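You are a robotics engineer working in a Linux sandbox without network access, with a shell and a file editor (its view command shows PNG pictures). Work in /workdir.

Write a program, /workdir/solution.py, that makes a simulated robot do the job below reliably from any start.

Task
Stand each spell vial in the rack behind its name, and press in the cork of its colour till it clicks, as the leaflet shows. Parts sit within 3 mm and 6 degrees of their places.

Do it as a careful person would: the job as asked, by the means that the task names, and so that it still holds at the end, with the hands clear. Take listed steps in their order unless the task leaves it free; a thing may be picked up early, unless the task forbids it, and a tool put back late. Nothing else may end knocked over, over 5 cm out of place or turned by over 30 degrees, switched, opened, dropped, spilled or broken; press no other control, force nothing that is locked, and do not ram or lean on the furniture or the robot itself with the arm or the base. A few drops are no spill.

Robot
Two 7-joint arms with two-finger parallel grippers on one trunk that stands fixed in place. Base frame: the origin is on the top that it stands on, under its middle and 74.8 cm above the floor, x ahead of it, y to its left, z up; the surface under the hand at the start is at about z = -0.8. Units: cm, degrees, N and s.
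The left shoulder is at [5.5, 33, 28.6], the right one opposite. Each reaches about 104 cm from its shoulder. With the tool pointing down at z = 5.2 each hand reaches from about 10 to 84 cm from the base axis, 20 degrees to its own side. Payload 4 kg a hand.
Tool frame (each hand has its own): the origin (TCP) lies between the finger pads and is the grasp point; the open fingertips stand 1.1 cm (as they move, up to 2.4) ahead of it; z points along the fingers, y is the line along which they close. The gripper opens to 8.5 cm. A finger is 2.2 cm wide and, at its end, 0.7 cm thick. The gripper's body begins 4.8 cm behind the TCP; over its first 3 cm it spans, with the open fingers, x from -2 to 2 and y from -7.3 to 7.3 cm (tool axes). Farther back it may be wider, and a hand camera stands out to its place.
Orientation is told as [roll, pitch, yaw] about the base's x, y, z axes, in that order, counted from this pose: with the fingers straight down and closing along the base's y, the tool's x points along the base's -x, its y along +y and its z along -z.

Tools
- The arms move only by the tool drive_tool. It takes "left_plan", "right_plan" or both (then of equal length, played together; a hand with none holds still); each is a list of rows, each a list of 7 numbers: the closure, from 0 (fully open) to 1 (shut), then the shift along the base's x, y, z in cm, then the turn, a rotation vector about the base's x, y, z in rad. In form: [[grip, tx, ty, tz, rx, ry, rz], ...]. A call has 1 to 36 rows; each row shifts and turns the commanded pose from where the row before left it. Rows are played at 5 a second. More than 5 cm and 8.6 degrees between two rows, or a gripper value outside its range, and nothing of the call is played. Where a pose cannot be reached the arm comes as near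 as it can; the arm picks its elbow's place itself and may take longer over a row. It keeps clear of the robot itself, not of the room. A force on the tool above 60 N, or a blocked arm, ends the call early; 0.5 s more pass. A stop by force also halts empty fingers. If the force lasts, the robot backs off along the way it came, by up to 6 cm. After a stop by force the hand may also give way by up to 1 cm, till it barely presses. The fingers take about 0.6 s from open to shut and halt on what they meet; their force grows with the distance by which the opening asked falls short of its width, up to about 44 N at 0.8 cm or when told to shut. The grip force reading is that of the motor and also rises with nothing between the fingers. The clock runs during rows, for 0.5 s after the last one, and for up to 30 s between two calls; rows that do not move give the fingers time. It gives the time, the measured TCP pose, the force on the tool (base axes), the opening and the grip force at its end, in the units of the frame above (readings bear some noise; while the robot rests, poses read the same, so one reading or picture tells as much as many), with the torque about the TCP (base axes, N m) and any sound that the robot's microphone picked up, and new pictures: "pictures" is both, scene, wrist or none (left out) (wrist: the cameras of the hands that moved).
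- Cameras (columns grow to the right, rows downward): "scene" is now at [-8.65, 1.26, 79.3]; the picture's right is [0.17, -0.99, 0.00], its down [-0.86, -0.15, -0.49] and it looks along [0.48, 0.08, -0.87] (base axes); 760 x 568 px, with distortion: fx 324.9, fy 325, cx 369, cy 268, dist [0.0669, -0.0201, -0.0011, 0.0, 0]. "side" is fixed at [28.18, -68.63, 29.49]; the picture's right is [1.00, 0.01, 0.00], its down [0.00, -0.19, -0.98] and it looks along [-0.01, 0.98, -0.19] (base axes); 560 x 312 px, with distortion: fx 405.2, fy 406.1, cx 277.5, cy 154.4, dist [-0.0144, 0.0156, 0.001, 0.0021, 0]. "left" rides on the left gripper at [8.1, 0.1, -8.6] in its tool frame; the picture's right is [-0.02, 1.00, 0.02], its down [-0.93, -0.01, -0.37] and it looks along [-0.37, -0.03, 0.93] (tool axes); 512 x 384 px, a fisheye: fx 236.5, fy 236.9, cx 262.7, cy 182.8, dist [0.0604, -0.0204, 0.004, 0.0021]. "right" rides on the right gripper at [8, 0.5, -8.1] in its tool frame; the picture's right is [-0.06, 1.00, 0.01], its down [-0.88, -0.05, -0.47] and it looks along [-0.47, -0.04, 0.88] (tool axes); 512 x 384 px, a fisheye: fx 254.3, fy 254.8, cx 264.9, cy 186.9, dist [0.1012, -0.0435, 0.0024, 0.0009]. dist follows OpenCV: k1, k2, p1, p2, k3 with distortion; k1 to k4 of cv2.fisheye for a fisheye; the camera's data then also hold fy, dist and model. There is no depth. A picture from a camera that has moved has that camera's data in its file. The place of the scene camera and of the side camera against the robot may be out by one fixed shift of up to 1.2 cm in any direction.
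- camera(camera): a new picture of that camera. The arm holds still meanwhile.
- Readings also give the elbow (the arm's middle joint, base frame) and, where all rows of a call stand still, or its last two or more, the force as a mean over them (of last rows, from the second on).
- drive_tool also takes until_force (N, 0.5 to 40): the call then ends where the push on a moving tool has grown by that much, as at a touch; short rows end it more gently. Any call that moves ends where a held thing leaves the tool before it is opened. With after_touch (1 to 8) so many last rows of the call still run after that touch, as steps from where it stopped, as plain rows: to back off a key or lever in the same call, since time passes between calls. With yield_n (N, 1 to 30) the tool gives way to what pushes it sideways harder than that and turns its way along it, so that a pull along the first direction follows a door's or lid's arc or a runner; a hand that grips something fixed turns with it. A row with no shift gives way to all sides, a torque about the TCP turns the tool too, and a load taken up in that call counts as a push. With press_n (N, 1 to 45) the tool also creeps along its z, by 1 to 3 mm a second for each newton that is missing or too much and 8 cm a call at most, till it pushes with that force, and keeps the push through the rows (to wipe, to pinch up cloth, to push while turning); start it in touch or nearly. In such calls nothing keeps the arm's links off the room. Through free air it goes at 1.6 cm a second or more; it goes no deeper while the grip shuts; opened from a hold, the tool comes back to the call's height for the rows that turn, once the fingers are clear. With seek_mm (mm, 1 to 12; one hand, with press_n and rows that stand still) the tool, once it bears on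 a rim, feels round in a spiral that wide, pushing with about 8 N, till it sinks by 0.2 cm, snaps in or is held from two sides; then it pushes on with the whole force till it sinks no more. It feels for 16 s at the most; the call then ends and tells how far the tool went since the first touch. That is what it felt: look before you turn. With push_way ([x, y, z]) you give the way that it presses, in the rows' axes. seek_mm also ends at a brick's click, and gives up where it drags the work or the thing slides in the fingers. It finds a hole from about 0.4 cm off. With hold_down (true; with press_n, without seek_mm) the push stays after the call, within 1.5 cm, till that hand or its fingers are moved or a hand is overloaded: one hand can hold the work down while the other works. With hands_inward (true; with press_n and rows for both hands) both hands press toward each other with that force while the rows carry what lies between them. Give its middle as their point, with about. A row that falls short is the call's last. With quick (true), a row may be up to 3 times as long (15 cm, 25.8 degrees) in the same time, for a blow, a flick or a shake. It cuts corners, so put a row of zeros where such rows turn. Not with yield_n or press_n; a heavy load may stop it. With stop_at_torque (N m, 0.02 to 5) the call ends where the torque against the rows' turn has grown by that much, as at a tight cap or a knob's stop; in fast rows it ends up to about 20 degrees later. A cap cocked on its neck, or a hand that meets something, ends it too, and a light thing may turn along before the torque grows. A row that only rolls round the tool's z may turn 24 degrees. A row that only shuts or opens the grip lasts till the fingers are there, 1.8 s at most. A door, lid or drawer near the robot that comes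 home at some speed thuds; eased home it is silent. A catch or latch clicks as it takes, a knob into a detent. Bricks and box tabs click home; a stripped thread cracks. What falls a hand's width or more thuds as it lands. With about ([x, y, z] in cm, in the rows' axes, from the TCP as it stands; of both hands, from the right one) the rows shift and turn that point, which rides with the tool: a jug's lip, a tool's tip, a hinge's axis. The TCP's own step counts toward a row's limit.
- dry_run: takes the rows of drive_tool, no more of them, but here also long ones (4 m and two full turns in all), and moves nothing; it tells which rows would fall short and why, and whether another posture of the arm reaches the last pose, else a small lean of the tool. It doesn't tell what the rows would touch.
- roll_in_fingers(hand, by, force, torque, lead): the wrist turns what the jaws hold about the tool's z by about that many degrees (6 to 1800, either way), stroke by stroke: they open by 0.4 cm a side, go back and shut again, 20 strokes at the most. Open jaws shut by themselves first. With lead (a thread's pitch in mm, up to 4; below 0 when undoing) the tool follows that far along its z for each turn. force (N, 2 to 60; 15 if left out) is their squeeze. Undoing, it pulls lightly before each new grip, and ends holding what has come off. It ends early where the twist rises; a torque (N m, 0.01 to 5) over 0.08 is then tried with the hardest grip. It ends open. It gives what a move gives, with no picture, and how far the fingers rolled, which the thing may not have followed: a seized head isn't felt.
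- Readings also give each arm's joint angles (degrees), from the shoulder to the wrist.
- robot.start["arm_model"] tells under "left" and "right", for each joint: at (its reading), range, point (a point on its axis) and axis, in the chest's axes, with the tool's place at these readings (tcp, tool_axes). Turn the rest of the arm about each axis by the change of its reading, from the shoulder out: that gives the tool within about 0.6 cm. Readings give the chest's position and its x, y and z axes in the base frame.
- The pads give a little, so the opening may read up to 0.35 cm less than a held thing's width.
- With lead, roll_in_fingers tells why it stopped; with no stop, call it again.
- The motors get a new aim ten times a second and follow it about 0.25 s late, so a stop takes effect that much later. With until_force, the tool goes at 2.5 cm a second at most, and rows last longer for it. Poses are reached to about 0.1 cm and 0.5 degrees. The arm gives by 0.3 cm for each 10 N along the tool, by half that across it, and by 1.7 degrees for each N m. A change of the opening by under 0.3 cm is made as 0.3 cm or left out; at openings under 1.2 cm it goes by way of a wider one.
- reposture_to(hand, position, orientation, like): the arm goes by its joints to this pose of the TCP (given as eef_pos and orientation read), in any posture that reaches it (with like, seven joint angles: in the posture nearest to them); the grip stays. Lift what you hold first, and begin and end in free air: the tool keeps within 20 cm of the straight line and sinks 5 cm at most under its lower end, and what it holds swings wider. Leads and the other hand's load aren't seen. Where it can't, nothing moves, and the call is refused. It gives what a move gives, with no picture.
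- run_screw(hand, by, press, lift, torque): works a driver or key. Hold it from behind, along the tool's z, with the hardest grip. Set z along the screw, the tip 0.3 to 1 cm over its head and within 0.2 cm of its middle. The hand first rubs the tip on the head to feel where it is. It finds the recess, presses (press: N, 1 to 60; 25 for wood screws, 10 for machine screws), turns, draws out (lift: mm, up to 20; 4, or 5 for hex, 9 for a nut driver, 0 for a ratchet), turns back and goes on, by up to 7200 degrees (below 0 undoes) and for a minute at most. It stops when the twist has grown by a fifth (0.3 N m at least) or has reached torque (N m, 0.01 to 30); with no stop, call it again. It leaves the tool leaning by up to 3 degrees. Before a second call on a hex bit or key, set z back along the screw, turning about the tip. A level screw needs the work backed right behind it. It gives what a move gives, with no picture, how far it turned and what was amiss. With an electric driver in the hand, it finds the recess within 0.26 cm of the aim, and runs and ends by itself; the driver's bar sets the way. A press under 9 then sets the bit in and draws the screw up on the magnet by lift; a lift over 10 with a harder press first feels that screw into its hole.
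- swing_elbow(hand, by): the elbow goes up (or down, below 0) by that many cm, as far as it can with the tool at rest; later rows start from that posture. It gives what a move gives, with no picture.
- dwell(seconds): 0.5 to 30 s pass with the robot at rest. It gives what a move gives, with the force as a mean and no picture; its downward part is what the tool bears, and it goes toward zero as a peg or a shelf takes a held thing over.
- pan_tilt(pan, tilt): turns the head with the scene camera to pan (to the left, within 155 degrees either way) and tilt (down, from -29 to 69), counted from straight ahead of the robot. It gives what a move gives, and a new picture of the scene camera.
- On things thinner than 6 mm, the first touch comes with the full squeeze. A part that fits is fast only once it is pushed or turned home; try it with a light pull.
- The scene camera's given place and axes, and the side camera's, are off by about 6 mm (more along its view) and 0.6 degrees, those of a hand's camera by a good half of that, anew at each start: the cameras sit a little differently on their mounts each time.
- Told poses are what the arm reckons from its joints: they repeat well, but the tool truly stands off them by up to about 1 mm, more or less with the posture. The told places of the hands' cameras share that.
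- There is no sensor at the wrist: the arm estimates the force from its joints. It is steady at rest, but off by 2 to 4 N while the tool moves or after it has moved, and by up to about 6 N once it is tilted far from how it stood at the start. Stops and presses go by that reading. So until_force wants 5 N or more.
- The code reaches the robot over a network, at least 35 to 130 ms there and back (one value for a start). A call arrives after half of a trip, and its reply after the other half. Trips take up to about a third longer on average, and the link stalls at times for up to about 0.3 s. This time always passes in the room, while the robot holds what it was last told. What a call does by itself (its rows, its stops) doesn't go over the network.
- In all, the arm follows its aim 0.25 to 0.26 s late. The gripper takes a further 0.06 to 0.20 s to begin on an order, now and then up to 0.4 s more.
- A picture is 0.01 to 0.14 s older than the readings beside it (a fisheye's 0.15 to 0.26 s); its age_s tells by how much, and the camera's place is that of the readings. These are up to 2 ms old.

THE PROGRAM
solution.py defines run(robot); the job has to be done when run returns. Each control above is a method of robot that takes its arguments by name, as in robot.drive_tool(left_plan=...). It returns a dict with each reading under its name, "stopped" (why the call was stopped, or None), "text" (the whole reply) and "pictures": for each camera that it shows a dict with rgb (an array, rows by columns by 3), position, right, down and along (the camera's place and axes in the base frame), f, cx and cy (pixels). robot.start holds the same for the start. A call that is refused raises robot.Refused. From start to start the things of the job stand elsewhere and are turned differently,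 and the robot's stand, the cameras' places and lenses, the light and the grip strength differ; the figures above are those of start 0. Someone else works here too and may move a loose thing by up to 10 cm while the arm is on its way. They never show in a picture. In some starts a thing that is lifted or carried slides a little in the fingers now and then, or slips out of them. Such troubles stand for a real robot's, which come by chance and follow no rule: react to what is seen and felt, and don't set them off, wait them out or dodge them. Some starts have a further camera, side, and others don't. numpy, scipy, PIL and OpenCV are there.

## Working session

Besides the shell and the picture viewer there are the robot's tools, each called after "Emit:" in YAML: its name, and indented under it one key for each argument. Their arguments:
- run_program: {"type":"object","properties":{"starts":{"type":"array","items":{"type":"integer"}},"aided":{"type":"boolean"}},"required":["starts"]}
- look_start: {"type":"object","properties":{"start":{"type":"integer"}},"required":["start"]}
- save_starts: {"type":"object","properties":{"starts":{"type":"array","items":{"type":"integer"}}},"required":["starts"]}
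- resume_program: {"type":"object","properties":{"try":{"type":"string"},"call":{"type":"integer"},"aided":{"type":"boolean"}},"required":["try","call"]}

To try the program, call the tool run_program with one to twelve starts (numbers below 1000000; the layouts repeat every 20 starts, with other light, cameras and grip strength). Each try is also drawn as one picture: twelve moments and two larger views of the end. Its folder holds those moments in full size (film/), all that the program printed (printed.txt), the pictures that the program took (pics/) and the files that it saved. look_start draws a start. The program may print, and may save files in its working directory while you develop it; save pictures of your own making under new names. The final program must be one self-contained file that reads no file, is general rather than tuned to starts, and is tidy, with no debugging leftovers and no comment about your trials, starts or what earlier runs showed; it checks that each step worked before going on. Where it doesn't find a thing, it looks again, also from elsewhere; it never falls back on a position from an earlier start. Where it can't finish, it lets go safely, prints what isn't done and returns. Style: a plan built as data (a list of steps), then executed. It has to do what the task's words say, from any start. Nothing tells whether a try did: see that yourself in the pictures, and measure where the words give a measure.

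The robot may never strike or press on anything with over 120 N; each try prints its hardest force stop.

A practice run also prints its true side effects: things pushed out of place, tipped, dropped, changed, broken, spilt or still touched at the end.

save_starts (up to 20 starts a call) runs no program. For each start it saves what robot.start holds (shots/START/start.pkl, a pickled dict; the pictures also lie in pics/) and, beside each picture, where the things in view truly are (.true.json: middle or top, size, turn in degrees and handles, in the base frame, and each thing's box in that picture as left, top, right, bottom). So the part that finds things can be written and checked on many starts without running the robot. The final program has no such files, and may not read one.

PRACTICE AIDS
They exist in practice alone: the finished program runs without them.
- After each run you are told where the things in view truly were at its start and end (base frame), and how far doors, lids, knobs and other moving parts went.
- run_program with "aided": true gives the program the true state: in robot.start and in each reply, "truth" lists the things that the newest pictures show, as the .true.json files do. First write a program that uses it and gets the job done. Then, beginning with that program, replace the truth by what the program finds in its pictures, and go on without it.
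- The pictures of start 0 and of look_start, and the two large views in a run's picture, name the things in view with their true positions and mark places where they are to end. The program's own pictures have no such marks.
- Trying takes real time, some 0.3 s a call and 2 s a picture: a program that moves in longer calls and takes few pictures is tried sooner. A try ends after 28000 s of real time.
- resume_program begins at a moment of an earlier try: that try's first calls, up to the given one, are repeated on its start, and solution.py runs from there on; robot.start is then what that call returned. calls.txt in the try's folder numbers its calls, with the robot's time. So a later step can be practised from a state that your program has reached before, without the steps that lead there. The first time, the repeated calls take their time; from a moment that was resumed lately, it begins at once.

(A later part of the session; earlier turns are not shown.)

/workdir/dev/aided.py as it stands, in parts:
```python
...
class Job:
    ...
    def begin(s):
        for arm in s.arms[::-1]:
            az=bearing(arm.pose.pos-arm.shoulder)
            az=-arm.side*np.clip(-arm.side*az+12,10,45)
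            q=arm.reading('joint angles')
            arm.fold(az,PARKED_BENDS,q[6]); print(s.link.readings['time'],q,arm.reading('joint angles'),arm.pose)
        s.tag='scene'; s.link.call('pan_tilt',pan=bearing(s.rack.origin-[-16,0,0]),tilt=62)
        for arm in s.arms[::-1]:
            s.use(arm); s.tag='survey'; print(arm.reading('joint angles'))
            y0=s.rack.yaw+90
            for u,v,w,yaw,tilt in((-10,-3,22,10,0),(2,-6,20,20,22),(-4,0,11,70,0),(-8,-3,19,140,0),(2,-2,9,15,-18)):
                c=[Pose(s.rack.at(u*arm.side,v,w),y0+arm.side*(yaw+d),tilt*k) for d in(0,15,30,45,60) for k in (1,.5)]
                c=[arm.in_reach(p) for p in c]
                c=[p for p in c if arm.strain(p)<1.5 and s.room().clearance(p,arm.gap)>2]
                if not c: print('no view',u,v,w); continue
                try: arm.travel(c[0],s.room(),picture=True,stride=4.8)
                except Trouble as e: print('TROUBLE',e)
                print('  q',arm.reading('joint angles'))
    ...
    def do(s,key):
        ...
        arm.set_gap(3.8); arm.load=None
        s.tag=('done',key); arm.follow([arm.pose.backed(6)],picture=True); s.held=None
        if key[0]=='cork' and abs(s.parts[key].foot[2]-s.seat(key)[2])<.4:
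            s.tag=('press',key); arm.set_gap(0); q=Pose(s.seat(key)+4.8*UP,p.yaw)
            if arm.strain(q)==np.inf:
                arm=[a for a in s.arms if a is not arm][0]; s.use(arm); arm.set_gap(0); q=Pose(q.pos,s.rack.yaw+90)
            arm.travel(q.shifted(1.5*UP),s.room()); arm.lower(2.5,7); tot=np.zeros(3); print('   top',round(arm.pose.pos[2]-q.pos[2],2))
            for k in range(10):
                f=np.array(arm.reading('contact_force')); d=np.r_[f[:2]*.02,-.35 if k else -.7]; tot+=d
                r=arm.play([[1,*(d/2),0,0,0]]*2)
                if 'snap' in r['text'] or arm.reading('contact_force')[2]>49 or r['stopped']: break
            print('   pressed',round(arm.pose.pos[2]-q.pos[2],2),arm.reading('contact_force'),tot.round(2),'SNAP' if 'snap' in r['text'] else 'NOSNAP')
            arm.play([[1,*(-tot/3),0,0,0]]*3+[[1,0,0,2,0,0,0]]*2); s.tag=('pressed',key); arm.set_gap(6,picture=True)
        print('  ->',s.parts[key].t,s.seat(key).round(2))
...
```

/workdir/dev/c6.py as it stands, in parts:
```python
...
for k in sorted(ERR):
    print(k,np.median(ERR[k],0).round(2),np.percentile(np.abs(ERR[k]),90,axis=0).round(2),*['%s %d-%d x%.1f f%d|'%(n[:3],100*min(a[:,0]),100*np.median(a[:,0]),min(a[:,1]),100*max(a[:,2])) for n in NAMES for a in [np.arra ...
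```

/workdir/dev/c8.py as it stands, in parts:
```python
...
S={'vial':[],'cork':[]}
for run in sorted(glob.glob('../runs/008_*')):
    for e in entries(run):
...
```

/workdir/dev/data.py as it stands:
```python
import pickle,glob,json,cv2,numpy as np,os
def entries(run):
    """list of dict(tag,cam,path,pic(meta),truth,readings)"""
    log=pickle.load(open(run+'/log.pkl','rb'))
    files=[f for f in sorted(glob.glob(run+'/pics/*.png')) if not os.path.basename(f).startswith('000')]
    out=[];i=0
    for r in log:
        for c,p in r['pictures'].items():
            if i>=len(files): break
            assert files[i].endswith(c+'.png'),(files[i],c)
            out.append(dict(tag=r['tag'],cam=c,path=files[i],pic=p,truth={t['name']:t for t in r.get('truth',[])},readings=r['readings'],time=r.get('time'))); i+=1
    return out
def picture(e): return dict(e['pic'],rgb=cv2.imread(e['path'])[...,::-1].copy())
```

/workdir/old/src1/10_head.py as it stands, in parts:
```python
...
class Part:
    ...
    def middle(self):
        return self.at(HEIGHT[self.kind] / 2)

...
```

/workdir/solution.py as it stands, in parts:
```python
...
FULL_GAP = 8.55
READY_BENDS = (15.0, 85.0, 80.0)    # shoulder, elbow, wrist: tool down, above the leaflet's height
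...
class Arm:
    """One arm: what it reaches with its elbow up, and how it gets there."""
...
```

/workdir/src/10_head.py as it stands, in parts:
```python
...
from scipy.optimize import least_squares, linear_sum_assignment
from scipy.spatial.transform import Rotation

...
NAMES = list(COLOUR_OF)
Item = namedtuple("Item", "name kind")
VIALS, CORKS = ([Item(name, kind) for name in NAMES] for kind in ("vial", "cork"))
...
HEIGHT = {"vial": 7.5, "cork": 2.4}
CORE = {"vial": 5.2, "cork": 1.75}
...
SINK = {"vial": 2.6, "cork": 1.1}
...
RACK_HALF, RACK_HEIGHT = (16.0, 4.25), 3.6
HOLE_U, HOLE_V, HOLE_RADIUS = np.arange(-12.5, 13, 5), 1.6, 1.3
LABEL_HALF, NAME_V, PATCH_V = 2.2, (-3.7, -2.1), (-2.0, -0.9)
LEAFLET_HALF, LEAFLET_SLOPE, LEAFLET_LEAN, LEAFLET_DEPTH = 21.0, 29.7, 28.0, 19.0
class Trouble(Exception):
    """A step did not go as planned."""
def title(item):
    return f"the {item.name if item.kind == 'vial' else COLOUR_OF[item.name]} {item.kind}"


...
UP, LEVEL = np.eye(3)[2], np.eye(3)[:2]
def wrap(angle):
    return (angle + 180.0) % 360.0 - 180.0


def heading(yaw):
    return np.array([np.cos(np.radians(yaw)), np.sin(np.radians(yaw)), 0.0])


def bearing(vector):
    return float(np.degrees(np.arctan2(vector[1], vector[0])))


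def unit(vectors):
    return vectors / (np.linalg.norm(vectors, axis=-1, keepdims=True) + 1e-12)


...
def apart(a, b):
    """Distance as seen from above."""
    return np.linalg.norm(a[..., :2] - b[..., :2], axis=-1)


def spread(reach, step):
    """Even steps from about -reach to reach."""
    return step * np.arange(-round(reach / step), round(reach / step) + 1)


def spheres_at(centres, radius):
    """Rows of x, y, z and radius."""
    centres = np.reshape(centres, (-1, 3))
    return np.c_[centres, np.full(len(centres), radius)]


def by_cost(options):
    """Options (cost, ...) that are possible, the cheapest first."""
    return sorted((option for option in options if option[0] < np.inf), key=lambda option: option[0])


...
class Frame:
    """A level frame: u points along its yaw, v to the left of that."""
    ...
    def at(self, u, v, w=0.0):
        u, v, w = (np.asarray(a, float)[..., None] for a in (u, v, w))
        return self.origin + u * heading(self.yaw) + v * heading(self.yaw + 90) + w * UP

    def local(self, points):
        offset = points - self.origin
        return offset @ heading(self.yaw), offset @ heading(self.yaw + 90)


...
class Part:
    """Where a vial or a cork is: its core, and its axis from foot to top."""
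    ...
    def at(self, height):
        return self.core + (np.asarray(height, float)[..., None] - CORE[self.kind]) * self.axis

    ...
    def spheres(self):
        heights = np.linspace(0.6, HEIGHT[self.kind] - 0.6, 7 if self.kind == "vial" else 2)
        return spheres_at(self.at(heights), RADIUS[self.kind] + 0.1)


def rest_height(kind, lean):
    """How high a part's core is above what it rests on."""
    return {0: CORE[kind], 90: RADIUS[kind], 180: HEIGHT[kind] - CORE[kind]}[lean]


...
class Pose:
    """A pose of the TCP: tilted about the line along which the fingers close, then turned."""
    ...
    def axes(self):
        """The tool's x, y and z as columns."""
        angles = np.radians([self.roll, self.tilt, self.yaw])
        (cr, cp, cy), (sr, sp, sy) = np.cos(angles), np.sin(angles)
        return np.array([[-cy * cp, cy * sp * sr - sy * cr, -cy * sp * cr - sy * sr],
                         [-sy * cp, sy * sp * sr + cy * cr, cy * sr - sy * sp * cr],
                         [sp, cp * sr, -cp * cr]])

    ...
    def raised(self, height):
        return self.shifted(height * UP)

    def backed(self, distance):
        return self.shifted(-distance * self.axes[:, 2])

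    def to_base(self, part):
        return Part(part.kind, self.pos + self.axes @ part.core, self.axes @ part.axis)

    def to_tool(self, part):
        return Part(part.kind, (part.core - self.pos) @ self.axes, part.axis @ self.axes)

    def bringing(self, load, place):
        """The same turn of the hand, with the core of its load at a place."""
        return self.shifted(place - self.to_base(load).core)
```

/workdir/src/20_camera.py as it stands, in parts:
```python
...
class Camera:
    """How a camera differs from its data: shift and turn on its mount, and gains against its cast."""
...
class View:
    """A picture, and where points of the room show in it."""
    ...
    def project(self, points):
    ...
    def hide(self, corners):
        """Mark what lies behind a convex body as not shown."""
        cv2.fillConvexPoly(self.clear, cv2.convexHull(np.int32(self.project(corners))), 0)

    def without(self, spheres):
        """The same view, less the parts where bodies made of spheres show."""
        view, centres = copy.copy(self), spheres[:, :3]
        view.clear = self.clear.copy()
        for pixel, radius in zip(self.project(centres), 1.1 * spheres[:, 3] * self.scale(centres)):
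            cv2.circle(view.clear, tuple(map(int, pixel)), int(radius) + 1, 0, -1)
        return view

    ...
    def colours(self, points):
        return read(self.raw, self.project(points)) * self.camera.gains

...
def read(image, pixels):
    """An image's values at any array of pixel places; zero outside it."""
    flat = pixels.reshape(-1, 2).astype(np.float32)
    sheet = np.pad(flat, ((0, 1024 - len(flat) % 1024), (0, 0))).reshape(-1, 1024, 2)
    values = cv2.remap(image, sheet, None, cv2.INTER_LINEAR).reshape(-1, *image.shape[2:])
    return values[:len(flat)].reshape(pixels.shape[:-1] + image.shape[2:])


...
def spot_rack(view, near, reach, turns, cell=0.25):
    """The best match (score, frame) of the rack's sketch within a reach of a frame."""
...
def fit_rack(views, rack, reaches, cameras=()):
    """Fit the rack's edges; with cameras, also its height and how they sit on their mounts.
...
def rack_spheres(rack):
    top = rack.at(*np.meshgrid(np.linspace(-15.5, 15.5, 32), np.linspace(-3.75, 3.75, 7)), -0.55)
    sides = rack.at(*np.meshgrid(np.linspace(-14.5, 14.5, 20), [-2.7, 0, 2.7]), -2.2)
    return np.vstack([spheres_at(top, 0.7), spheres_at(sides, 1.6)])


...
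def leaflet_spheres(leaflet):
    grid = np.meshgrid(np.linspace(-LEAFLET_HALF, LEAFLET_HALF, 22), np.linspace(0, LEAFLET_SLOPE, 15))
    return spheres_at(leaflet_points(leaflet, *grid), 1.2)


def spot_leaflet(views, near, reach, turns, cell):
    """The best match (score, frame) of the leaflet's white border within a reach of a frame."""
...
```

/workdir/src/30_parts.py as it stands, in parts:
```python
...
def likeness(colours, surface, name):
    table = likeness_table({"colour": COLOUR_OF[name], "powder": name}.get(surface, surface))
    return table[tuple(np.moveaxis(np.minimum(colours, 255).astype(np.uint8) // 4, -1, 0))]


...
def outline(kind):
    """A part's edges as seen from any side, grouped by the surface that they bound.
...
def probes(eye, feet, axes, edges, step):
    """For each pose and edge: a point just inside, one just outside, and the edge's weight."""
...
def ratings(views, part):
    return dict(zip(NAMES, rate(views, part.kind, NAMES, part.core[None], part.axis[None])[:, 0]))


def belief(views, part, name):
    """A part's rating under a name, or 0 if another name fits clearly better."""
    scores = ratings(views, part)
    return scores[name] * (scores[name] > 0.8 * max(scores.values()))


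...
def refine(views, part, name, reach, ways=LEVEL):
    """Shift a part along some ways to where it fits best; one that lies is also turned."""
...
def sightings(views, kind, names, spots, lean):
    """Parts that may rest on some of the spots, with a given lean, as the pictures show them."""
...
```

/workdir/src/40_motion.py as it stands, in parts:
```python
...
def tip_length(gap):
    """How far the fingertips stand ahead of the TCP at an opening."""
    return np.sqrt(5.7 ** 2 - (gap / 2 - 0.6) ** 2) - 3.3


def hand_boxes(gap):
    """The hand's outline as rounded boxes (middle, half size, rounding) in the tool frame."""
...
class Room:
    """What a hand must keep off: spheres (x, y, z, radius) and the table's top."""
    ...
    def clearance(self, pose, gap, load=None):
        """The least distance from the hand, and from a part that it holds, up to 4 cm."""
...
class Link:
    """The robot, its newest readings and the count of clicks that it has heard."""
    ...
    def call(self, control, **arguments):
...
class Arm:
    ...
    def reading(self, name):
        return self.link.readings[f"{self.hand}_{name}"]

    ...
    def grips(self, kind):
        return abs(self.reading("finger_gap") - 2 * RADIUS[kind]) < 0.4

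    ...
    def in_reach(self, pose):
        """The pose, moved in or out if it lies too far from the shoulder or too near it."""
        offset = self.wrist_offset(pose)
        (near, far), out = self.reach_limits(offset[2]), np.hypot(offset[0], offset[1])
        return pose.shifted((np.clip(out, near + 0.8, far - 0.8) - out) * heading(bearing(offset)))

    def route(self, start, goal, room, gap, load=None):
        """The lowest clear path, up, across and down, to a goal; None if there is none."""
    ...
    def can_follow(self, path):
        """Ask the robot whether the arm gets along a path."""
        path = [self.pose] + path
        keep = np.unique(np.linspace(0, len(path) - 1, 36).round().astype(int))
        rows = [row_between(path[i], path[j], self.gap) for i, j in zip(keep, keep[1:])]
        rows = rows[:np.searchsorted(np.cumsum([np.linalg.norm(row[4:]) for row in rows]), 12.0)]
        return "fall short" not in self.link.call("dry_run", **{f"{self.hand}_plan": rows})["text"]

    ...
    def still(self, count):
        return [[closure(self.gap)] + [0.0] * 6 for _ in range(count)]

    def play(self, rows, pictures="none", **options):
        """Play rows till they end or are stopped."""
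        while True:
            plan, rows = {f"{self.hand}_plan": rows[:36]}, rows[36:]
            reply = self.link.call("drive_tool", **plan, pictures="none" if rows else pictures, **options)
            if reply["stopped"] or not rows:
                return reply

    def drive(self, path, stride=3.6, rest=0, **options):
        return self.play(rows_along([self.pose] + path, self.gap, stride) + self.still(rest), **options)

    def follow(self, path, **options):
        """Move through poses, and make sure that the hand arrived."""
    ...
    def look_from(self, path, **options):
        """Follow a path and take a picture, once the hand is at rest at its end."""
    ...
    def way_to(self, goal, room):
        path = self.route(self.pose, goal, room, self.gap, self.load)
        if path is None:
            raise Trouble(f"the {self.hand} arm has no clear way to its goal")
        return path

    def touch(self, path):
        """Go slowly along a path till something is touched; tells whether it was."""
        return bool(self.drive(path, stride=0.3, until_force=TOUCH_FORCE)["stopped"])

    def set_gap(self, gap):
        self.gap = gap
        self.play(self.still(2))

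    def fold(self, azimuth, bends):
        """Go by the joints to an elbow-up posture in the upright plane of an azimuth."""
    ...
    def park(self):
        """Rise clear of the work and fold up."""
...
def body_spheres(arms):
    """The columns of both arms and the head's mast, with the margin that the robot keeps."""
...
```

```bash
cd /workdir && cat > src/50_bench.py <<'E'
# ---------------------------------------------------------------- what is known of the work

LIKELY, SURE = 0.55, 0.75       # ratings of a part
ELBOW_ROOM = 9.0                # free room taken for granted beside the kit and the robot


class Bench:
    """The rack, the leaflet and the parts, as the pictures last showed them."""

    def __init__(self, rack, leaflet, body):
        self.rack, self.leaflet, self.body = rack, leaflet, body
        self.hole_u = {}            # name: where along the rack its hole is
        self.loose = {}             # item: where it rests on the table
        self.last_seen = {}         # item: where to begin looking for it
        self.seated, self.clicked = set(), set()
        self.bumps = np.empty((0, 4))       # things that the fingers met unseen
        self.sides = np.array([-1.0, 1.0]) * (LEAFLET_HALF + 2 * ELBOW_ROOM)

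    @property
    def table(self):
        return self.rack.origin[2] - RACK_HEIGHT

    def seat(self, item):
        """Where a part belongs."""
        foot = -SINK["vial"] + (HEIGHT["vial"] - SINK["cork"] if item.kind == "cork" else 0)
        return Part(item.kind, self.rack.at(self.hole_u[item.name], HOLE_V, foot + CORE[item.kind]))

    def forget(self, item, place):
        self.loose.pop(item, None)
        self.seated.discard(item)
        self.clicked.discard(item)
        self.last_seen[item] = place

    def things(self, *but):
        """Spheres for all that stands on the table, but for some items."""
        parts = {**self.loose, **{item: self.seat(item) for item in self.seated}}
        return np.vstack([self.body, rack_spheres(self.rack), leaflet_spheres(self.leaflet)]
                         + [part.spheres() for item, part in parts.items() if item not in but])

    def room(self, *but):
        """The things, and as huge spheres the walls that may stand beside and behind them."""
        walls = self.leaflet.at([*(self.sides + [-1e4, 1e4]), 0], [0, 0, LEAFLET_DEPTH + 1e4])
        return Room(np.vstack([self.things(*but), self.bumps, spheres_at(walls, 1e4)]), self.table)

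    def free_spots(self, middle, reach, cell, margin, *but):
        """Points of the table near a place that lie a margin away from all things, and how far."""
        spots = Frame(np.append(middle[:2], self.table), 0).at(
            *np.meshgrid(spread(reach, cell), spread(reach, cell))).reshape(-1, 3)
        things = self.things(*but)
        things = things[things[:, 2] < self.table + 12]
        distances, nearest = KDTree(things[:, :2]).query(spots[:, :2])
        free, (u, v) = distances - things[nearest, 3], self.leaflet.local(spots)
        keep = (free > margin) & (v < LEAFLET_DEPTH * (np.abs(u) > LEAFLET_HALF))
        return spots[keep], free[keep]

    def learn(self, views):
        """From the hands' first pictures: the cameras' errors, the rack, its order and the parts."""
        overviews = list({id(view.camera): view for view in reversed(views)}.values())
        _, rack = spot_rack(overviews[0], self.rack, 12, range(-30, 31, 2))
        rack, counts = fit_rack(views, rack, (0.9, 0.7, 0.5, 0.3, 0.2, 0.15),
                                [view.camera for view in overviews])
        if np.percentile(counts, 25) < 90:
            raise Trouble("the pictures of the rack do not agree")
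        self.rack, likenesses = rack, 0
        for view in overviews:
            between_holes = rack.at(*np.meshgrid(HOLE_U[1:] - 2.5, HOLE_V + spread(1.5, 0.5)))
            grey = np.median(read(view.raw, view.project(between_holes)), axis=(0, 1))
            view.camera.gains = grey.mean() / grey
        for view in views:
            patches = view.colours(rack.at(HOLE_U[:, None] + spread(1.5, 0.5), np.mean(PATCH_V)))
            likenesses = likenesses + np.array([likeness(patches, "colour", n).mean(1) for n in NAMES])
        self.hole_u = dict(zip(NAMES, HOLE_U[linear_sum_assignment(-likenesses)[1]]))
        near = Frame(np.append(self.leaflet.origin[:2], self.table), self.leaflet.yaw)
        _, self.leaflet = spot_leaflet(views, near, 3.2, range(-5, 6), 0.4)
        self.search(VIALS + CORKS, views, rack.at(0, -10), 42)

    def mark_sides(self, arms):
        """Take the room as free only beside what is known to stand in it."""
        places = [part.core for part in self.loose.values()] + [arm.shoulder for arm in arms]
        across = [-LEAFLET_HALF, LEAFLET_HALF, *self.leaflet.local(np.array(places))[0]]
        self.sides = np.array([min(across) - ELBOW_ROOM, max(across) + ELBOW_ROOM])

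    def search(self, items, views, middle, reach, fallen=False, least=LIKELY):
        """Look for items on the table round a place, and note those that are found."""
        spots, _ = self.free_spots(middle, reach, 0.45, 0.8, *items)
        views, parts = [view.without(self.things(*items)) for view in views], []
        for kind, leans in (("vial", (0, 90)), ("cork", (0, 90, 180))):
            names = [item.name for item in items if item.kind == kind]
            for lean in leans if fallen else leans[:1]:
                parts += sightings(views, kind, names, spots, lean) if names else []
        scores = np.zeros((len(items), len(parts)))
        for column, part in enumerate(parts):
            rated = ratings(views, part)
            bar = max(least, 0.8 * max(rated.values()))
            scores[:, column] = [rated[name] * (kind == part.kind and rated[name] > bar)
                                 for name, kind in items]
        for row, column in zip(*linear_sum_assignment(-scores)):
            if scores[row, column]:
                self.loose[items[row]] = parts[column]

    def confirm(self, item, views, reach, least=LIKELY):
        """Measure a loose part anew; the last picture has to show that it is still there."""
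        part = refine(views, self.loose[item], item.name, reach)
        if belief(views[-1:], part, item.name) < least:
            self.forget(item, part.core)
            raise Trouble(f"{title(item)} is not where it was")
        self.loose[item] = part
        return part

    def shows_seated(self, item, view):
        part = refine([view], self.seat(item), item.name, 0.3)
        return belief([view], part, item.name) > LIKELY

    def track_rack(self, view):
        """Measure the rack anew; where its edges are not as expected, see if it was moved."""
        rack, (count,) = fit_rack([view], self.rack, (0.4, 0.25, 0.15))
        if count < 60:
            _, moved = spot_rack(view, self.rack, 12, range(-44, 45, 2))
            moved, (other_count,) = fit_rack([view], moved, (0.5, 0.3, 0.15))
            if other_count > count + 25:
                rack, count = moved, other_count
        if count >= 45:
            self.rack = rack


# ---------------------------------------------------------------- how to take and put a part

GRIP_DEPTH, HOVER, LIFT = 1.4, 7.0, 3.2


def grasp_pose(part, yaw, tilt):
    """The fingers hold a part at its core, with their tips clear of what it rests on."""
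    pose = Pose(part.core, yaw, tilt).backed(GRIP_DEPTH)
    return above(pose, part.core[2] - rest_height(part.kind, part.lean))


def above(pose, ground):
    """The pose, raised if need be till gripping fingertips clear the ground."""
    lowest = pose.pos[2] + tip_length(2.5) * pose.axes[2, 2] - 1.1 * abs(pose.axes[2, 0])
    return pose.raised(max(ground + 0.3 - lowest, 0))


def upright_tilt(load):
    """The hand's tilt at which the part in it stands upright."""
    return round(float(np.degrees(np.arctan2(load.axis[0], -load.axis[2]))), 1)


def pose_cost(bench, arm, pose, room, gap, keenness):
    """How poor a pose is for taking or leaving a part; the camera best faces the rack's names."""
    strain = arm.strain(pose, pose.backed(HOVER), pose.raised(HOVER))
    if strain == np.inf:
        return strain
    free = min(room.clearance(p, gap) for p in (pose, pose.backed(3), pose.backed(HOVER), pose.raised(4)))
    askew = abs(wrap(pose.yaw - bench.rack.yaw - 90))
    return strain + 3 * max(1.2 - free, 0) + keenness * askew if free > 0.3 else np.inf


def grasps(bench, arm, item):
    """Options (cost, pose) for taking a loose part: the best few of each tilt."""
    part, room, options = bench.loose[item], bench.room(item), []
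    yaws = bearing(part.axis) + np.array([0, 180]) if part.lean == 90 else range(0, 360, 12)
    for tilt in (0, 15, -15, 25, -25, 35, -35) + ((45, -45, 55, -55) if part.lean else ()):
        poses = [grasp_pose(part, yaw, tilt) for yaw in yaws]
        options += by_cost((pose_cost(bench, arm, pose, room, PICK_GAP, 0.01) + abs(tilt) / 15, pose)
                           for pose in poses)[:4]
    return options


def seatings(bench, arm, item, load):
    """Options (cost, pose) in which the hand has its load in its seat."""
    tilt, room = upright_tilt(load), bench.room(item, Item(item.name, "vial"))
    poses = [Pose(np.zeros(3), yaw, tilt).bringing(load, bench.seat(item).core)
             for yaw in range(0, 360, 12) if abs(tilt) < 28]
    return by_cost((pose_cost(bench, arm, pose, room, RELEASE_GAP, 0.02), pose) for pose in poses)[:4]


def stopovers(bench, arms, arm, item, load):
    """Options (cost, pose) for putting a load down in a handy place, standing if it can be done."""
    spots, free = bench.free_spots(bench.rack.at(0, -8), 24, 3.0, 2.5, item)
    awkward = [min(a.strain(Pose(spot + 6 * UP, bearing(spot - a.shoulder) + 180)) for a in arms)
               for spot in spots]
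    costs = awkward + np.maximum(7 - free, 0) / 2 + apart(spots, bench.rack.at(0, -10)) / 15
    room, options = bench.room(item), []
    for (cost, spot), lean, yaw in itertools.product(by_cost(zip(costs, spots))[:12:2], (0, 90, -90),
                                                     range(0, 360, 30)):
        tilt = wrap(upright_tilt(load) + lean)
        if abs(tilt) > 57:
            continue
        pose = Pose(spot, yaw, tilt).bringing(load, spot + rest_height(load.kind, abs(lean)) * UP)
        part, pose = pose.to_base(load), above(pose, bench.table)
        cost += pose_cost(bench, arm, pose, room, PICK_GAP, 0) + abs(tilt) / 30
        if lean and cost < np.inf:
            next_grasp = grasp_pose(part, bearing(part.axis), 55)
            cost += 8 + min(pose_cost(bench, a, next_grasp, room, PICK_GAP, 0) for a in arms)
        options.append((cost, pose))
    return by_cost(options)[:4]


def transfers(bench, arms, item):
    """Ways (arm, path) to bring a loose part to its seat or else to a stopover, the best first.

    A path begins above the part, with the grasp as its second pose.
    """
    part, room = bench.loose[item], bench.room(item)
    takes = [(cost + 0.8 * arm.parked, arm, pose) for arm in arms for cost, pose in grasps(bench, arm, item)]
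    for endings in (functools.partial(seatings, bench), functools.partial(stopovers, bench, arms)):
        known, options = {}, []
        for cost, arm, grasp in takes:
            load = grasp.to_tool(part)
            hold = arm, upright_tilt(load)
            if hold not in known:
                known[hold] = endings(arm, item, load)
            if known[hold]:
                options.append((cost + known[hold][0][0], arm, grasp, load, known[hold]))
        for _, arm, grasp, load, ends in by_cost(options)[:16]:
            routes = (arm.route(grasp.raised(LIFT), end.raised(SINK[item.kind] + LIFT), room, 0, load)
                      for _, end in ends)
            carry = next(filter(None, routes), None)
            if carry:
                yield arm, [grasp.backed(HOVER), grasp] + carry


E
cat > src/60_job.py <<'E'
# ---------------------------------------------------------------- the steps

# Where a hand looks at the rack from: toward its own side, back, height, turn and tilt.
RACK_VIEWPOINTS = [(-10, -3, 22, 10, 0), (2, -6, 20, 20, 22), (-4, 0, 11, 70, 0),
                   (-8, -3, 19, 140, 0), (2, -2, 10, 15, -18)]
# Places (u, v) by the rack from above which a missing part is sought.
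LOOKOUTS = [(0, -12), (-20, -8), (20, -8), (-20, 7), (20, 7), (0, 8), (-16, -24), (16, -24), (36, -4)]
HEAD_TURNS = [(0, 62), (25, 58), (-25, 58), (0, 45)]
HARDEST_PRESS = 52


class Job:
    """The steps of the plan. Each does nothing if its work is done, and raises Trouble if it fails."""

    def __init__(self, robot):
        self.link = Link(robot)
        self.arms = [Arm(self.link, hand) for hand in ("right", "left")]
        self.arm = self.arms[0]     # the arm at work; the other one stays parked
        self.bench = None
        self.surveyed = False

    def survey(self, _):
        """Find the rack, the leaflet and all parts, and learn how the hands' cameras sit."""
        if self.surveyed:
            return
        with suppress(Trouble):
            self.arms[0].park()
        for arm in reversed(self.arms):
            arm.park()
        self.bench = Bench(*self.look_round(), body_spheres(self.arms))
        self.bench.learn([view for arm in self.arms for view in self.look_at_rack(arm)])
        self.surveyed = True
        for item in VIALS + CORKS:
            with suppress(Trouble):
                self.find(item)
        self.bench.mark_sides(self.arms)

    def fit(self, item):
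        """Stand a vial in its hole, or put a cork into its vial's mouth."""
        if not self.surveyed or (item in CORKS and Item(item.name, "vial") not in self.bench.seated):
            return
        for _ in range(5):
            self.find(item)
            if item in self.bench.seated:
                return
            self.pick(item)
            ends = seatings(self.bench, self.arm, item, self.arm.load)
            if ends:
                self.insert(item, ends)
            else:
                self.put_down(item)
        raise Trouble(f"{title(item)} cannot be taken so that it goes into its place")

    def press(self, cork):
        """Press a cork with the shut fingers till it clicks."""
        bench = self.bench
        if not self.surveyed or cork not in bench.seated or cork in bench.clicked:
            return

        def on_top(yaw):
            return Pose(bench.seat(cork).at(HEIGHT["cork"] + tip_length(0)), yaw)

        room = bench.room()
        options = by_cost((pose_cost(bench, arm, on_top(yaw).raised(1.5), room, 0, 0.02) + 2 * arm.parked,
                           arm, on_top(yaw)) for arm in self.arms for yaw in range(0, 360, 12))
        path, view = self.approach(((arm, [top.raised(4), top]) for _, arm, top in options), PICK_GAP)
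        self.check_seated(cork, view)
        arm, top, clicks = self.arm, on_top(path[0].yaw), self.link.clicks
        arm.set_gap(0)
        arm.follow([top.raised(1.5)])
        if not arm.touch([top.raised(1), top.raised(-1)]):
            raise Trouble(f"the fingers did not meet {title(cork)}")
        pushed = np.zeros(3)
        while self.link.clicks == clicks and pushed[2] > -4:
            force = np.array(arm.reading("contact_force"))
            if force[2] > HARDEST_PRESS:
                break
            push = np.append(0.02 * force[:2], -0.35 if force[2] < 35 else -0.22)
            pushed += push
            if arm.play([[1.0, *map(float, push / 2), 0.0, 0.0, 0.0]] * 2)["stopped"]:
                break
        arm.play([[1.0, *map(float, shift), 0.0, 0.0, 0.0] for shift in [-pushed / 3] * 3 + [2 * UP]])
        if self.link.clicks == clicks:
            raise Trouble(f"{title(cork)} did not click")
        bench.clicked.add(cork)

    def inspect(self, _):
        """See that every cork that was pressed in is still in its place."""
        if not self.surveyed:
            return
        views = [self.look_at(self.bench.rack.at(u, 0, 2)) for u in (-7, 7)]
        self.bench.track_rack(views[-1])
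        for cork in sorted(self.bench.clicked):
            if not any(self.bench.shows_seated(cork, view) for view in views):
                self.check_seated(cork, self.look_at(self.bench.seat(cork).core - 6 * UP))

    # -- getting about and looking

    def use(self, arm):
        for other in self.arms:
            if other is not arm:
                other.park()
        self.arm = arm
        if arm.parked:
            arm.fold(bearing(self.bench.rack.origin - arm.shoulder), READY_BENDS)

    def approach(self, options, gap):
        """Go to the start of the first (arm, path) that can be followed; gives that path and a view."""
        for arm, path in itertools.islice(options, 40):
            self.use(arm)
            way = arm.route(arm.pose, path[0], self.bench.room(), gap, arm.load)
            if way and arm.can_follow(way + path[1:]):
                arm.gap = gap
                return path, arm.look_from(way)
        raise Trouble("no arm has a clear way there")

    def look_round(self):
        """The rack's and the leaflet's frames, as the head sees them."""
        for pan, tilt in HEAD_TURNS:
            view = View(self.link.call("pan_tilt", pan=pan, tilt=tilt)["pictures"]["scene"], Camera())
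            ahead = Frame(np.array([35, 0, RACK_HEIGHT]), -90)
            rack_score, rack = spot_rack(view, ahead, 35, range(-180, 180, 3))
            behind = Frame(rack.at(0, 16, -RACK_HEIGHT), rack.yaw)
            leaflet_score, leaflet = spot_leaflet([view], behind, 16, range(-30, 31, 3), 0.7)
            if rack_score > 0.48 and leaflet_score > 0.33:
                return rack, leaflet
        raise Trouble("the rack and its leaflet are not to be seen")

    def look_at_rack(self, arm):
        views, rack, room = [], self.bench.rack, self.bench.room()
        for u, v, height, turn, tilt in RACK_VIEWPOINTS:
            place = rack.at(u * arm.side, v, height)
            poses = [arm.in_reach(Pose(place, rack.yaw + 90 + arm.side * (turn + more), tilt * share))
                     for more in range(0, 61, 15) for share in (1, 0.5)]
            options = ((arm, [pose]) for pose in poses
                       if arm.strain(pose) < 1.5 and room.clearance(pose, FULL_GAP) > 3)
            with suppress(Trouble):
                views.append(self.approach(options, FULL_GAP)[1])
        if len(views) < 3:
            raise Trouble(f"the {arm.hand} hand cannot look at the rack from enough sides")
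        return views

    def look_at(self, place):
        """A view of a place from above, by whichever hand gets there best."""
        options, room = [], self.bench.room()
        for arm, yaw, height in itertools.product(self.arms, range(0, 360, 20), (16, 23)):
            wanted = Pose(place + height * UP - 4 * heading(yaw), yaw)
            pose = arm.in_reach(wanted)
            if room.clearance(pose, FULL_GAP) > 2.5:
                askew = abs(wrap(yaw - self.bench.rack.yaw - 90))
                options.append((arm.strain(pose) + 1.5 * arm.parked + height / 10 + askew / 90
                                + apart(pose.pos, wanted.pos) / 4, arm, pose))
        return self.approach(((arm, [pose]) for _, arm, pose in by_cost(options)), FULL_GAP)[1]

    def find(self, item):
        """If a part's place is not known, look for it: first where it was last, then all round."""
        bench = self.bench
        if item in bench.loose or item in bench.seated:
            return
        places, views = [bench.rack.at(u, v) for u, v in LOOKOUTS], []
        if item in bench.last_seen:
            last = Frame(bench.last_seen[item], bench.rack.yaw)
            places = [last.at(-5, 0), last.at(5, 0)] + sorted(places, key=lambda p: apart(p, last.origin))
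        for place in places:
            with suppress(Trouble):
                views.append(self.look_at(np.append(place[:2], bench.table)))
                bench.track_rack(views[-1])
                if len(views) > 1:
                    bench.search([item], views[-2:], place, 28, fallen=item in bench.last_seen)
                    if item in bench.loose:
                        return
                    if item in bench.last_seen and all(bench.shows_seated(item, v) for v in views[-2:]):
                        bench.seated.add(item)
                        return
        raise Trouble(f"{title(item)} is not to be found")

    def check_seated(self, item, view):
        self.bench.track_rack(view)
        if not self.bench.shows_seated(item, view):
            self.bench.forget(item, self.bench.seat(item).core)
            raise Trouble(f"{title(item)} does not show in its place")

    # -- handling a part

    def pick(self, item):
        """Take a loose part, checking on the way down that it is still there."""
        bench = self.bench
        path, from_above = self.approach(transfers(bench, self.arms, item), PICK_GAP)
        arm, planned = self.arm, path[1]

        def grasp_for(part):
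            swerve = wrap(2 * (bearing(part.axis) - planned.yaw)) / 2 if part.lean == 90 else 0
            return grasp_pose(part, planned.yaw + swerve, planned.tilt)

        part = bench.confirm(item, [from_above], 1.2)
        bench.search([other for other in bench.loose if other != item], [from_above], part.core, 11,
                     least=SURE)
        grasp = grasp_for(part)
        if bench.room(item).clearance(grasp, PICK_GAP) < 0.15:
            raise Trouble(f"there is no room for the fingers at {title(item)}")
        close_up = arm.look_from([grasp.backed(HOVER - 1.5), grasp], stride=0.5, until_force=10)
        part = bench.confirm(item, [from_above, close_up], 0.3, least=0.7 * LIKELY)
        arm.set_gap(0)
        if not arm.grips(item.kind):
            bench.forget(item, part.core)
            raise Trouble(f"the fingers missed {title(item)}")
        held = arm.pose.to_tool(bench.loose.pop(item))
        arm.load = Part(item.kind, held.core * [1, 0, 1], unit(held.axis * [1, 0, 1]))
        arm.follow([arm.pose.raised(LIFT)], stride=1.5)

    def check_load(self, item, view):
        """See that the part is still held, and how far it has slid down in the fingers."""
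        arm = self.arm
        if not arm.grips(item.kind):
            raise Trouble(f"{title(item)} has left the fingers")
        view = copy.copy(view)
        view.clear = np.ones_like(view.clear)
        held, most = arm.pose.to_base(arm.load), 0.4 * HEIGHT[item.kind]
        slid = refine([view], replace(held, core=held.core - most / 2 * UP), item.name, most / 2, UP[None])
        was, now = (ratings([view], part)[item.name] for part in (held, slid))
        if held.core[2] - slid.core[2] > 0.25 and now > max(1.2 * was, 0.7 * LIKELY):
            arm.load = arm.pose.to_tool(slid)

    def carry(self, item, ends):
        """Bring the load above the first of some (cost, pose) that can be reached; gives that pose."""
        options = ((self.arm, [end.raised(SINK[item.kind] + LIFT), end]) for _, end in ends)
        path, view = self.approach(options, 0)
        self.check_load(item, view)
        self.bench.track_rack(view)
        return path[1]

    def insert(self, item, ends):
        """Lower the load into its seat by sight and touch, let go, and see that it stays."""
        arm, bench, sink = self.arm, self.bench, SINK[item.kind]
        end, clicks = self.carry(item, ends), self.link.clicks

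        def home():
            return end.bringing(arm.load, bench.seat(item).core)

        def is_home():
            return abs(arm.pose.pos[2] - home().pos[2]) < 0.7

        for _ in range(3):
            aim = home()
            view = arm.look_from(arm.way_to(aim.raised(sink + 1), bench.room()), stride=1.0, until_force=10)
            self.check_load(item, view)
            bench.track_rack(view)
            if apart(aim.pos, home().pos) > 0.8:
                continue
            touched = arm.touch([home().raised(sink + 0.5), home().raised(-0.8)])
            if touched and not is_home() and arm.grips(item.kind):
                arm.play(arm.still(3), press_n=10, seek_mm=5, push_way=[0, 0, -1])
            if touched and is_home():
                break
            arm.follow([arm.pose.raised(home().pos[2] + sink + 2 - arm.pose.pos[2])], stride=1.0)
        else:
            raise Trouble(f"{title(item)} does not go into its place")
        view = self.let_go(RELEASE_GAP, lambda: bench.seated.add(item))
        if self.link.clicks > clicks and item in CORKS:
            bench.clicked.add(item)
        self.check_seated(item, view)

    def put_down(self, item):
        """Set the load on a free spot of the table."""
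        arm, bench = self.arm, self.bench
        self.carry(item, stopovers(bench, self.arms, arm, item, arm.load))
        part = arm.pose.to_base(arm.load)
        drop = part.core[2] - rest_height(item.kind, part.lean) - bench.table
        if not arm.touch([arm.pose.raised(-drop - 0.8)]):
            raise Trouble("the table was not felt")
        part = replace(part, core=part.core - drop * UP)
        bench.confirm(item, [self.let_go(PICK_GAP, lambda: bench.loose.update({item: part}))], 1.2)

    def let_go(self, gap, note):
        """Open the fingers, note where the part is, and draw back; gives a view from there."""
        self.arm.set_gap(gap)
        self.arm.load = None
        note()
        return self.arm.look_from([self.arm.pose.backed(HOVER)])

    def recover(self, item):
        """After trouble: put down what is still held, note what was lost, and get the hand clear."""
        arm = self.arm
        if arm.parked or self.bench is None:
            return
        if arm.load is not None:
            self.link.call("dwell", seconds=1.0)
            if arm.grips(item.kind):
                with suppress(Trouble):
                    self.put_down(item)
        if arm.load is not None:
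            if arm.grips(item.kind):
                arm.touch([arm.pose.raised(self.bench.table - arm.pose.pos[2])])
            self.bench.forget(item, arm.pose.pos)
            arm.load = None
        arm.set_gap(max(arm.gap, RELEASE_GAP))
        if arm.pose.pos[2] < self.bench.table + 9:
            arm.drive([arm.pose.backed(HOVER)])

    def undone(self):
        if not self.surveyed:
            return ["the kit was not found"]
        return ([f"{title(item)} is not in its place" for item in VIALS + CORKS
                 if item not in self.bench.seated]
                + [f"{title(cork)} has not clicked" for cork in CORKS if cork not in self.bench.clicked])


# ---------------------------------------------------------------- the plan

PLAN = ([("survey", None)]
        + [("fit", vial) for vial in VIALS]
        + [(action, cork) for cork in CORKS for action in ("fit", "press")]
        + [("inspect", None)])
TRIES, ROUNDS = 6, 2


def execute(job, action, item):
    for _ in range(TRIES):
        try:
            return getattr(job, action)(item)
        except Trouble as trouble:
            print(f"{action}: {trouble}")
            with suppress(Trouble):
                job.recover(item)


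def run(robot):
    job = Job(robot)
    for _ in range(ROUNDS):
        for action, item in PLAN:
            execute(job, action, item)
        if not job.undone():
            break
    with suppress(Trouble):
        job.arm.park()
    print("Not done: " + "; ".join(job.undone()) if job.undone() else "All vials stand corked in the rack.")
E
sed -i 's/^from scipy.spatial.transform import Rotation/from scipy.spatial import KDTree\nfrom scipy.spatial.transform import Rotation/' src/10_head.py
cat > dev/lib.py <<'E'
import glob,re,sys,time
for f in sorted(glob.glob('/workdir/src/[1-6]*.py')): exec(compile(open(f).read(),f,'exec'))
from data import *
def save(p,im): cv2.imwrite('/workdir/pics/'+p,np.clip(im,0,255).astype(np.uint8)[...,::-1])
def pose_of(e):
    r=e['readings'];h=e['cam']; roll,tilt,yaw=r[h+'_orientation']; return Pose(np.array(r[h+'_eef_pos'],float),yaw,tilt,roll)
CORN=np.array(list(itertools.product((-1,1),repeat=3)))
def view_of(e,camera=None):
    v=View(picture(e),camera or Camera())
    if e['cam'] in('left','right'):
        p=pose_of(e); m,h,_=hand_boxes(e['readings'][e['cam']+'_finger_gap'])
        for a,b in zip(m,h):
            if a[2]>-5: v.hide(p.pos+(a+CORN*b)@p.axes.T)
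    return v
def true_rack(tr):
    t=tr['vial rack']; return Frame(np.r_[t['centre'][:2],t['foot_top_z'][1]],t['yaw'])
def true_leaflet(tr):
    t=tr['leaflet']; return Frame(np.r_[t['centre'][:2],t['foot_top_z'][0]]-9.5*heading(t['yaw']+90),t['yaw'])
def true_part(tr,item):
    t=tr[title(item)[4:]]; return Part(item.kind,np.r_[t['centre'][:2],(sum(t['foot_top_z'])+t['centre'][2])/3-HEIGHT[item.kind]/2+CORE[item.kind]])
def crop(v,parts,size=(200,240),z=2.5):
    p=parts[0]; c=v.project(p.at(4.0 if p.kind=='vial' else 1.2)); M=np.array([[-z,0,size[0]/2+z*c[0]],[0,-z,size[1]/2+z*c[1]]])
    im=cv2.warpAffine(v.raw*v.camera.gains,M,size,flags=cv2.INTER_CUBIC)
    for p,col in zip(parts,((0,255,255),(255,0,255))):
        a,b,w=probes(v.place,p.at(0)[None],p.axis[None],np.vstack(list(outline(p.kind).values())),0)
        for q in v.project(a[w>.3]): cv2.circle(im,tuple(np.round(M@[*q,1]).astype(int).tolist()),1,col,-1)
    return im
def sheet(crops,n=8,name='m.png'):
    crops=list(crops)+[crops[0]*0]*(-len(crops)%n); save(name,np.vstack([np.hstack(crops[i:i+n]) for i in range(0,len(crops),n)]))
class FakeRobot:
    def __init__(s,i): s.start=pickle.load(open(f'/workdir/shots/{i}/start.pkl','rb'))
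E
cd dev && cat > d1.py <<'E'
from lib import *
from collections import defaultdict
job=Job(FakeRobot(0)); R=defaultdict(list); ERR=defaultdict(list); CNT=defaultdict(list)
for run in sorted(glob.glob('../runs/008_*')):
    E=entries(run); tr={}; [tr.update(e['truth']) for e in E[:11]]
    r=true_rack(tr); l=true_leaflet(tr); b=Bench(Frame(r.origin+[1,1,.7],r.yaw+2),Frame(l.origin+[1,-1,.7],l.yaw-2),body_spheres(job.arms))
    cams={h:Camera() for h in('left','right')}; V=[view_of(e,cams[e['cam']]) for e in E if e['tag']=='survey']; t0=time.time()
    b.learn(V)
    print(run[-7:],round(time.time()-t0),(b.rack.origin-r.origin).round(2),np.round(l.local(b.leaflet.origin),1),list(b.hole_u.values())==list(HOLE_U),*['%.1f/%d'%(apart(b.loose[i].core,true_part(tr,i).core),100*ratings(V,b.loose[i])[i.name]) if i in b.loose else 'MISS' for i in VIALS+CORKS])
    for e in E:
        if e['cam']=='scene' or e['tag']=='survey' or e['tag'][0]=='trouble': continue
        tag,key=e['tag']; it=Item(key[1],key[0])
        if title(it)[4:] not in e['truth']: continue
        v=view_of(e,cams[e['cam']]); T=true_part(e['truth'],it); P=pose_of(e)
        if tag in('over','near','done'):
            rr,(c,)=fit_rack([v],b.rack,(.4,.25,.15)); _,(c2,)=fit_rack([v],Frame(b.rack.origin+[2,3,0],b.rack.yaw),(.4,.25,.15)); CNT[it.kind,tag].append((c,c2,apart(rr.at(b.hole_u[it.name],HOLE_V),b.seat(it).core)))
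        if tag=='gripped': continue
        if tag in('over','near'):
            v.clear[:]=1; m=.2*HEIGHT[it.kind]; p=refine([v],replace(T,core=T.core-m*UP),it.name,m,UP[None])
        elif tag=='around': p=refine([hv,v],hp,it.name,.3)
        else: p=hp=refine([v],replace(T,core=T.core+[.4,-.3,0]),it.name,1.2); hv=v
        rt=ratings([v],p); d=(p.core-T.core)@Pose(P.pos,P.yaw).axes
        q=refine([v],replace(T,core=T.core-5*heading(P.yaw)),it.name,1.2)
        if abs(d).max()>.3: print('   ',e['path'][-14:],e['tag'],round(P.tilt),d.round(2),round(rt[it.name],2))
        if abs(d).max()>3: continue
        ERR[it.kind,tag].append(d); R[it.kind,tag,it.name].append((rt[it.name],rt[it.name]/(1e-6+max(x for m,x in rt.items() if m!=it.name)),belief([v],q,it.name)))
for k in sorted(ERR):
    print(k,np.median(ERR[k],0).round(2),np.percentile(np.abs(ERR[k]),90,axis=0).round(2),*['%s %d-%d x%.1f f%d|'%(n[:3],100*min(a[:,0]),100*np.median(a[:,0]),min(9,*a[:,1]),100*max(a[:,2])) for n in NAMES for a in [np.array(R[(*k,n)])]])
for k in CNT: print(k,np.percentile(CNT[k],[0,10,50,90,100],axis=0).T.round(2).tolist())
E
python3 d1.py
```

```text
_start1 6 [-0.03 -0.01 -0.03] [-0.3  0.3] True 0.1/119 0.1/104 0.1/106 0.0/93 0.2/85 0.2/85 0.0/111 0.1/120 0.1/86 0.1/99 0.0/98 0.1/84
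start11 4 [ 0.02  0.04 -0.02] [0.1 0.3] True 0.1/91 0.0/94 0.1/76 0.1/77 0.1/100 0.1/69 0.1/72 0.1/122 0.0/101 0.0/87 0.1/103 0.0/88
    /140_right.png ('around', ('cork', 'ash')) 0 [ 4.59  4.17 -0.  ] 0.0
start12 4 [-0.04  0.02 -0.03] [-0. -0.] True 0.1/81 0.1/101 0.0/82 0.2/77 0.1/92 0.1/71 0.0/94 0.1/123 0.1/88 0.0/107 0.0/99 0.1/85
_start2 4 [-0.04 -0.06  0.01] [-0.2  0.3] True 0.0/100 0.0/82 0.0/91 0.1/79 0.0/88 0.1/81 0.1/93 0.0/120 0.1/62 0.0/94 0.1/101 0.2/66
    /144_right.png ('near', ('cork', 'ash')) 0 [-0.    0.    1.56] 0.55
    s/229_left.png ('around', ('cork', 'marigold')) 15 [2.45 6.78 0.  ] 0.03
_start3 4 [-0.05  0.05  0.03] [-0.   0.4] True 0.1/95 0.1/103 MISS 0.1/83 0.2/107 0.2/79 0.1/80 0.2/116 0.1/78 0.1/108 0.0/111 0.1/83
_start4 4 [ 0.02  0.09 -0.02] [0.2 0.2] True 0.1/96 0.1/96 0.1/87 0.1/88 0.1/99 0.2/79 0.1/106 0.1/117 0.1/85 0.0/97 0.1/105 0.1/86
_start5 4 [0.03 0.04 0.01] [0.3 0.2] True 0.1/104 0.1/111 0.1/95 0.1/88 0.0/99 0.1/83 0.1/100 0.0/119 0.0/81 0.1/95 0.0/95 0.2/64
    s/041_left.png ('over', ('vial', 'ash')) 0 [0.   0.   1.84] 0.86
    s/042_left.png ('near', ('vial', 'ash')) 0 [-0.   0.   1.9] 0.93
_start6 4 [ 0.05  0.04 -0.06] [-0.1  0.2] True 0.1/100 0.2/97 0.1/101 0.1/87 0.1/93 0.1/80 0.1/101 0.1/109 0.0/81 0.1/100 0.1/98 0.1/81
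_start7 3 [-0.06 -0.05 -0.09] [0.2 0.2] True 0.1/85 0.2/81 0.3/94 0.1/81 0.1/95 0.2/77 0.0/93 0.1/122 0.1/81 0.0/107 0.1/111 0.1/85
    /182_right.png ('around', ('cork', 'rose')) 0 [-7.92  5.1  -0.  ] 0.05
_start9 4 [0.02 0.01 0.  ] [0.1 0.3] True 0.0/96 0.1/108 0.2/93 0.1/86 0.1/103 0.2/85 0.0/103 0.0/122 0.0/81 0.0/99 0.1/101 0.1/89
('cork', 'around') [ 0.02 -0.01 -0.  ] [0.1  0.07 0.  ] sal 70-76 x9.0 f0| ash 69-101 x3.3 f24| sag 47-88 x9.0 f0| ros 71-94 x6.6 f6| lav 83-98 x9.0 f0| mar 95-105 x9.0 f26|
('cork', 'done') [ 0.04 -0.01 -0.  ] [0.12 0.06 0.  ] sal 67-82 x5.5 f80| ash 87-103 x4.0 f88| sag 87-97 x9.0 f39| ros 79-99 x8.3 f44| lav 98-100 x9.0 f35| mar 90-93 x9.0 f72|
('cork', 'hover') [ 0.   -0.02 -0.  ] [0.12 0.07 0.  ] sal 88-93 x4.0 f0| ash 99-115 x4.9 f10| sag 93-97 x9.0 f0| ros 71-98 x8.2 f4| lav 86-100 x9.0 f0| mar 97-104 x9.0 f15|
('cork', 'near') [-0.    0.    0.06] [0.   0.   0.19] sal 87-93 x9.0 f77| ash 46-55 x0.8 f91| sag 52-71 x4.8 f39| ros 49-69 x8.5 f39| lav 80-85 x9.0 f40| mar 69-78 x9.0 f47|
('cork', 'over') [-0.    0.    0.03] [0.   0.   0.17] sal 82-85 x9.0 f78| ash 28-48 x0.7 f63| sag 57-78 x5.7 f33| ros 54-76 x8.8 f41| lav 81-95 x9.0 f36| mar 69-83 x9.0 f50|
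('cork', 'pressed') [ 0.02 -0.   -0.  ] [0.12 0.07 0.  ] sal 86-99 x4.2 f72| ash 92-110 x3.9 f88| sag 84-95 x9.0 f34| ros 79-101 x8.4 f41| lav 95-101 x9.0 f34| mar 88-99 x9.0 f47|
('vial', 'around') [-0.  0. -0.] [0.12 0.08 0.  ] sal 87-119 x1.3 f33| ash 84-96 x1.2 f39| sag 64-85 x1.4 f30| ros 72-94 x1.5 f22| lav 77-94 x1.2 f0| mar 62-88 x2.2 f28|
('vial', 'done') [-0.02 -0.   -0.  ] [0.09 0.07 0.  ] sal 72-89 x1.2 f60| ash 109-117 x1.3 f79| sag 70-92 x1.5 f61| ros 84-94 x2.0 f33| lav 76-88 x1.8 f71| mar 87-100 x2.7 f37|
('vial', 'hover') [-0.04 -0.    0.  ] [0.13 0.08 0.  ] sal 66-111 x1.1 f34| ash 100-114 x1.5 f41| sag 59-76 x1.3 f28| ros 64-77 x2.0 f9| lav 81-96 x1.7 f15| mar 48-61 x2.6 f16|
('vial', 'near') [-0.    0.   -0.01] [0.   0.   0.16] sal 85-108 x1.4 f79| ash 82-91 x0.9 f77| sag 70-92 x1.1 f56| ros 75-88 x1.4 f42| lav 74-90 x1.4 f54| mar 68-86 x1.8 f40|
('vial', 'over') [-0.    0.   -0.01] [0.   0.   0.19] sal 89-100 x1.4 f78| ash 80-86 x0.9 f75| sag 68-89 x1.3 f28| ros 71-88 x1.4 f39| lav 77-92 x1.4 f51| mar 67-86 x2.0 f43|
('vial', 'over') [[31.0, 52.0, 83.5, 169.4, 187.0], [1.0, 3.9, 10.0, 24.1, 48.0], [0.0, 0.01, 0.03, 0.07, 0.1]]
('vial', 'near') [[29.0, 46.9, 74.0, 140.1, 175.0], [1.0, 4.0, 10.5, 24.2, 46.0], [0.01, 0.01, 0.03, 0.08, 0.1]]
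('vial', 'done') [[42.0, 44.0, 80.0, 164.7, 178.0], [1.0, 4.9, 11.5, 23.4, 42.0], [0.0, 0.01, 0.03, 0.06, 0.12]]
('cork', 'over') [[54.0, 91.9, 97.0, 105.1, 110.0], [3.0, 7.9, 15.0, 22.0, 26.0], [0.0, 0.01, 0.04, 0.07, 0.09]]
('cork', 'near') [[53.0, 85.7, 95.0, 105.1, 106.0], [4.0, 7.8, 13.0, 19.3, 26.0], [0.0, 0.01, 0.03, 0.06, 0.09]]
('cork', 'done') [[64.0, 90.9, 99.0, 106.2, 109.0], [6.0, 9.8, 14.5, 24.1, 29.0], [0.01, 0.01, 0.04, 0.06, 0.07]]
```

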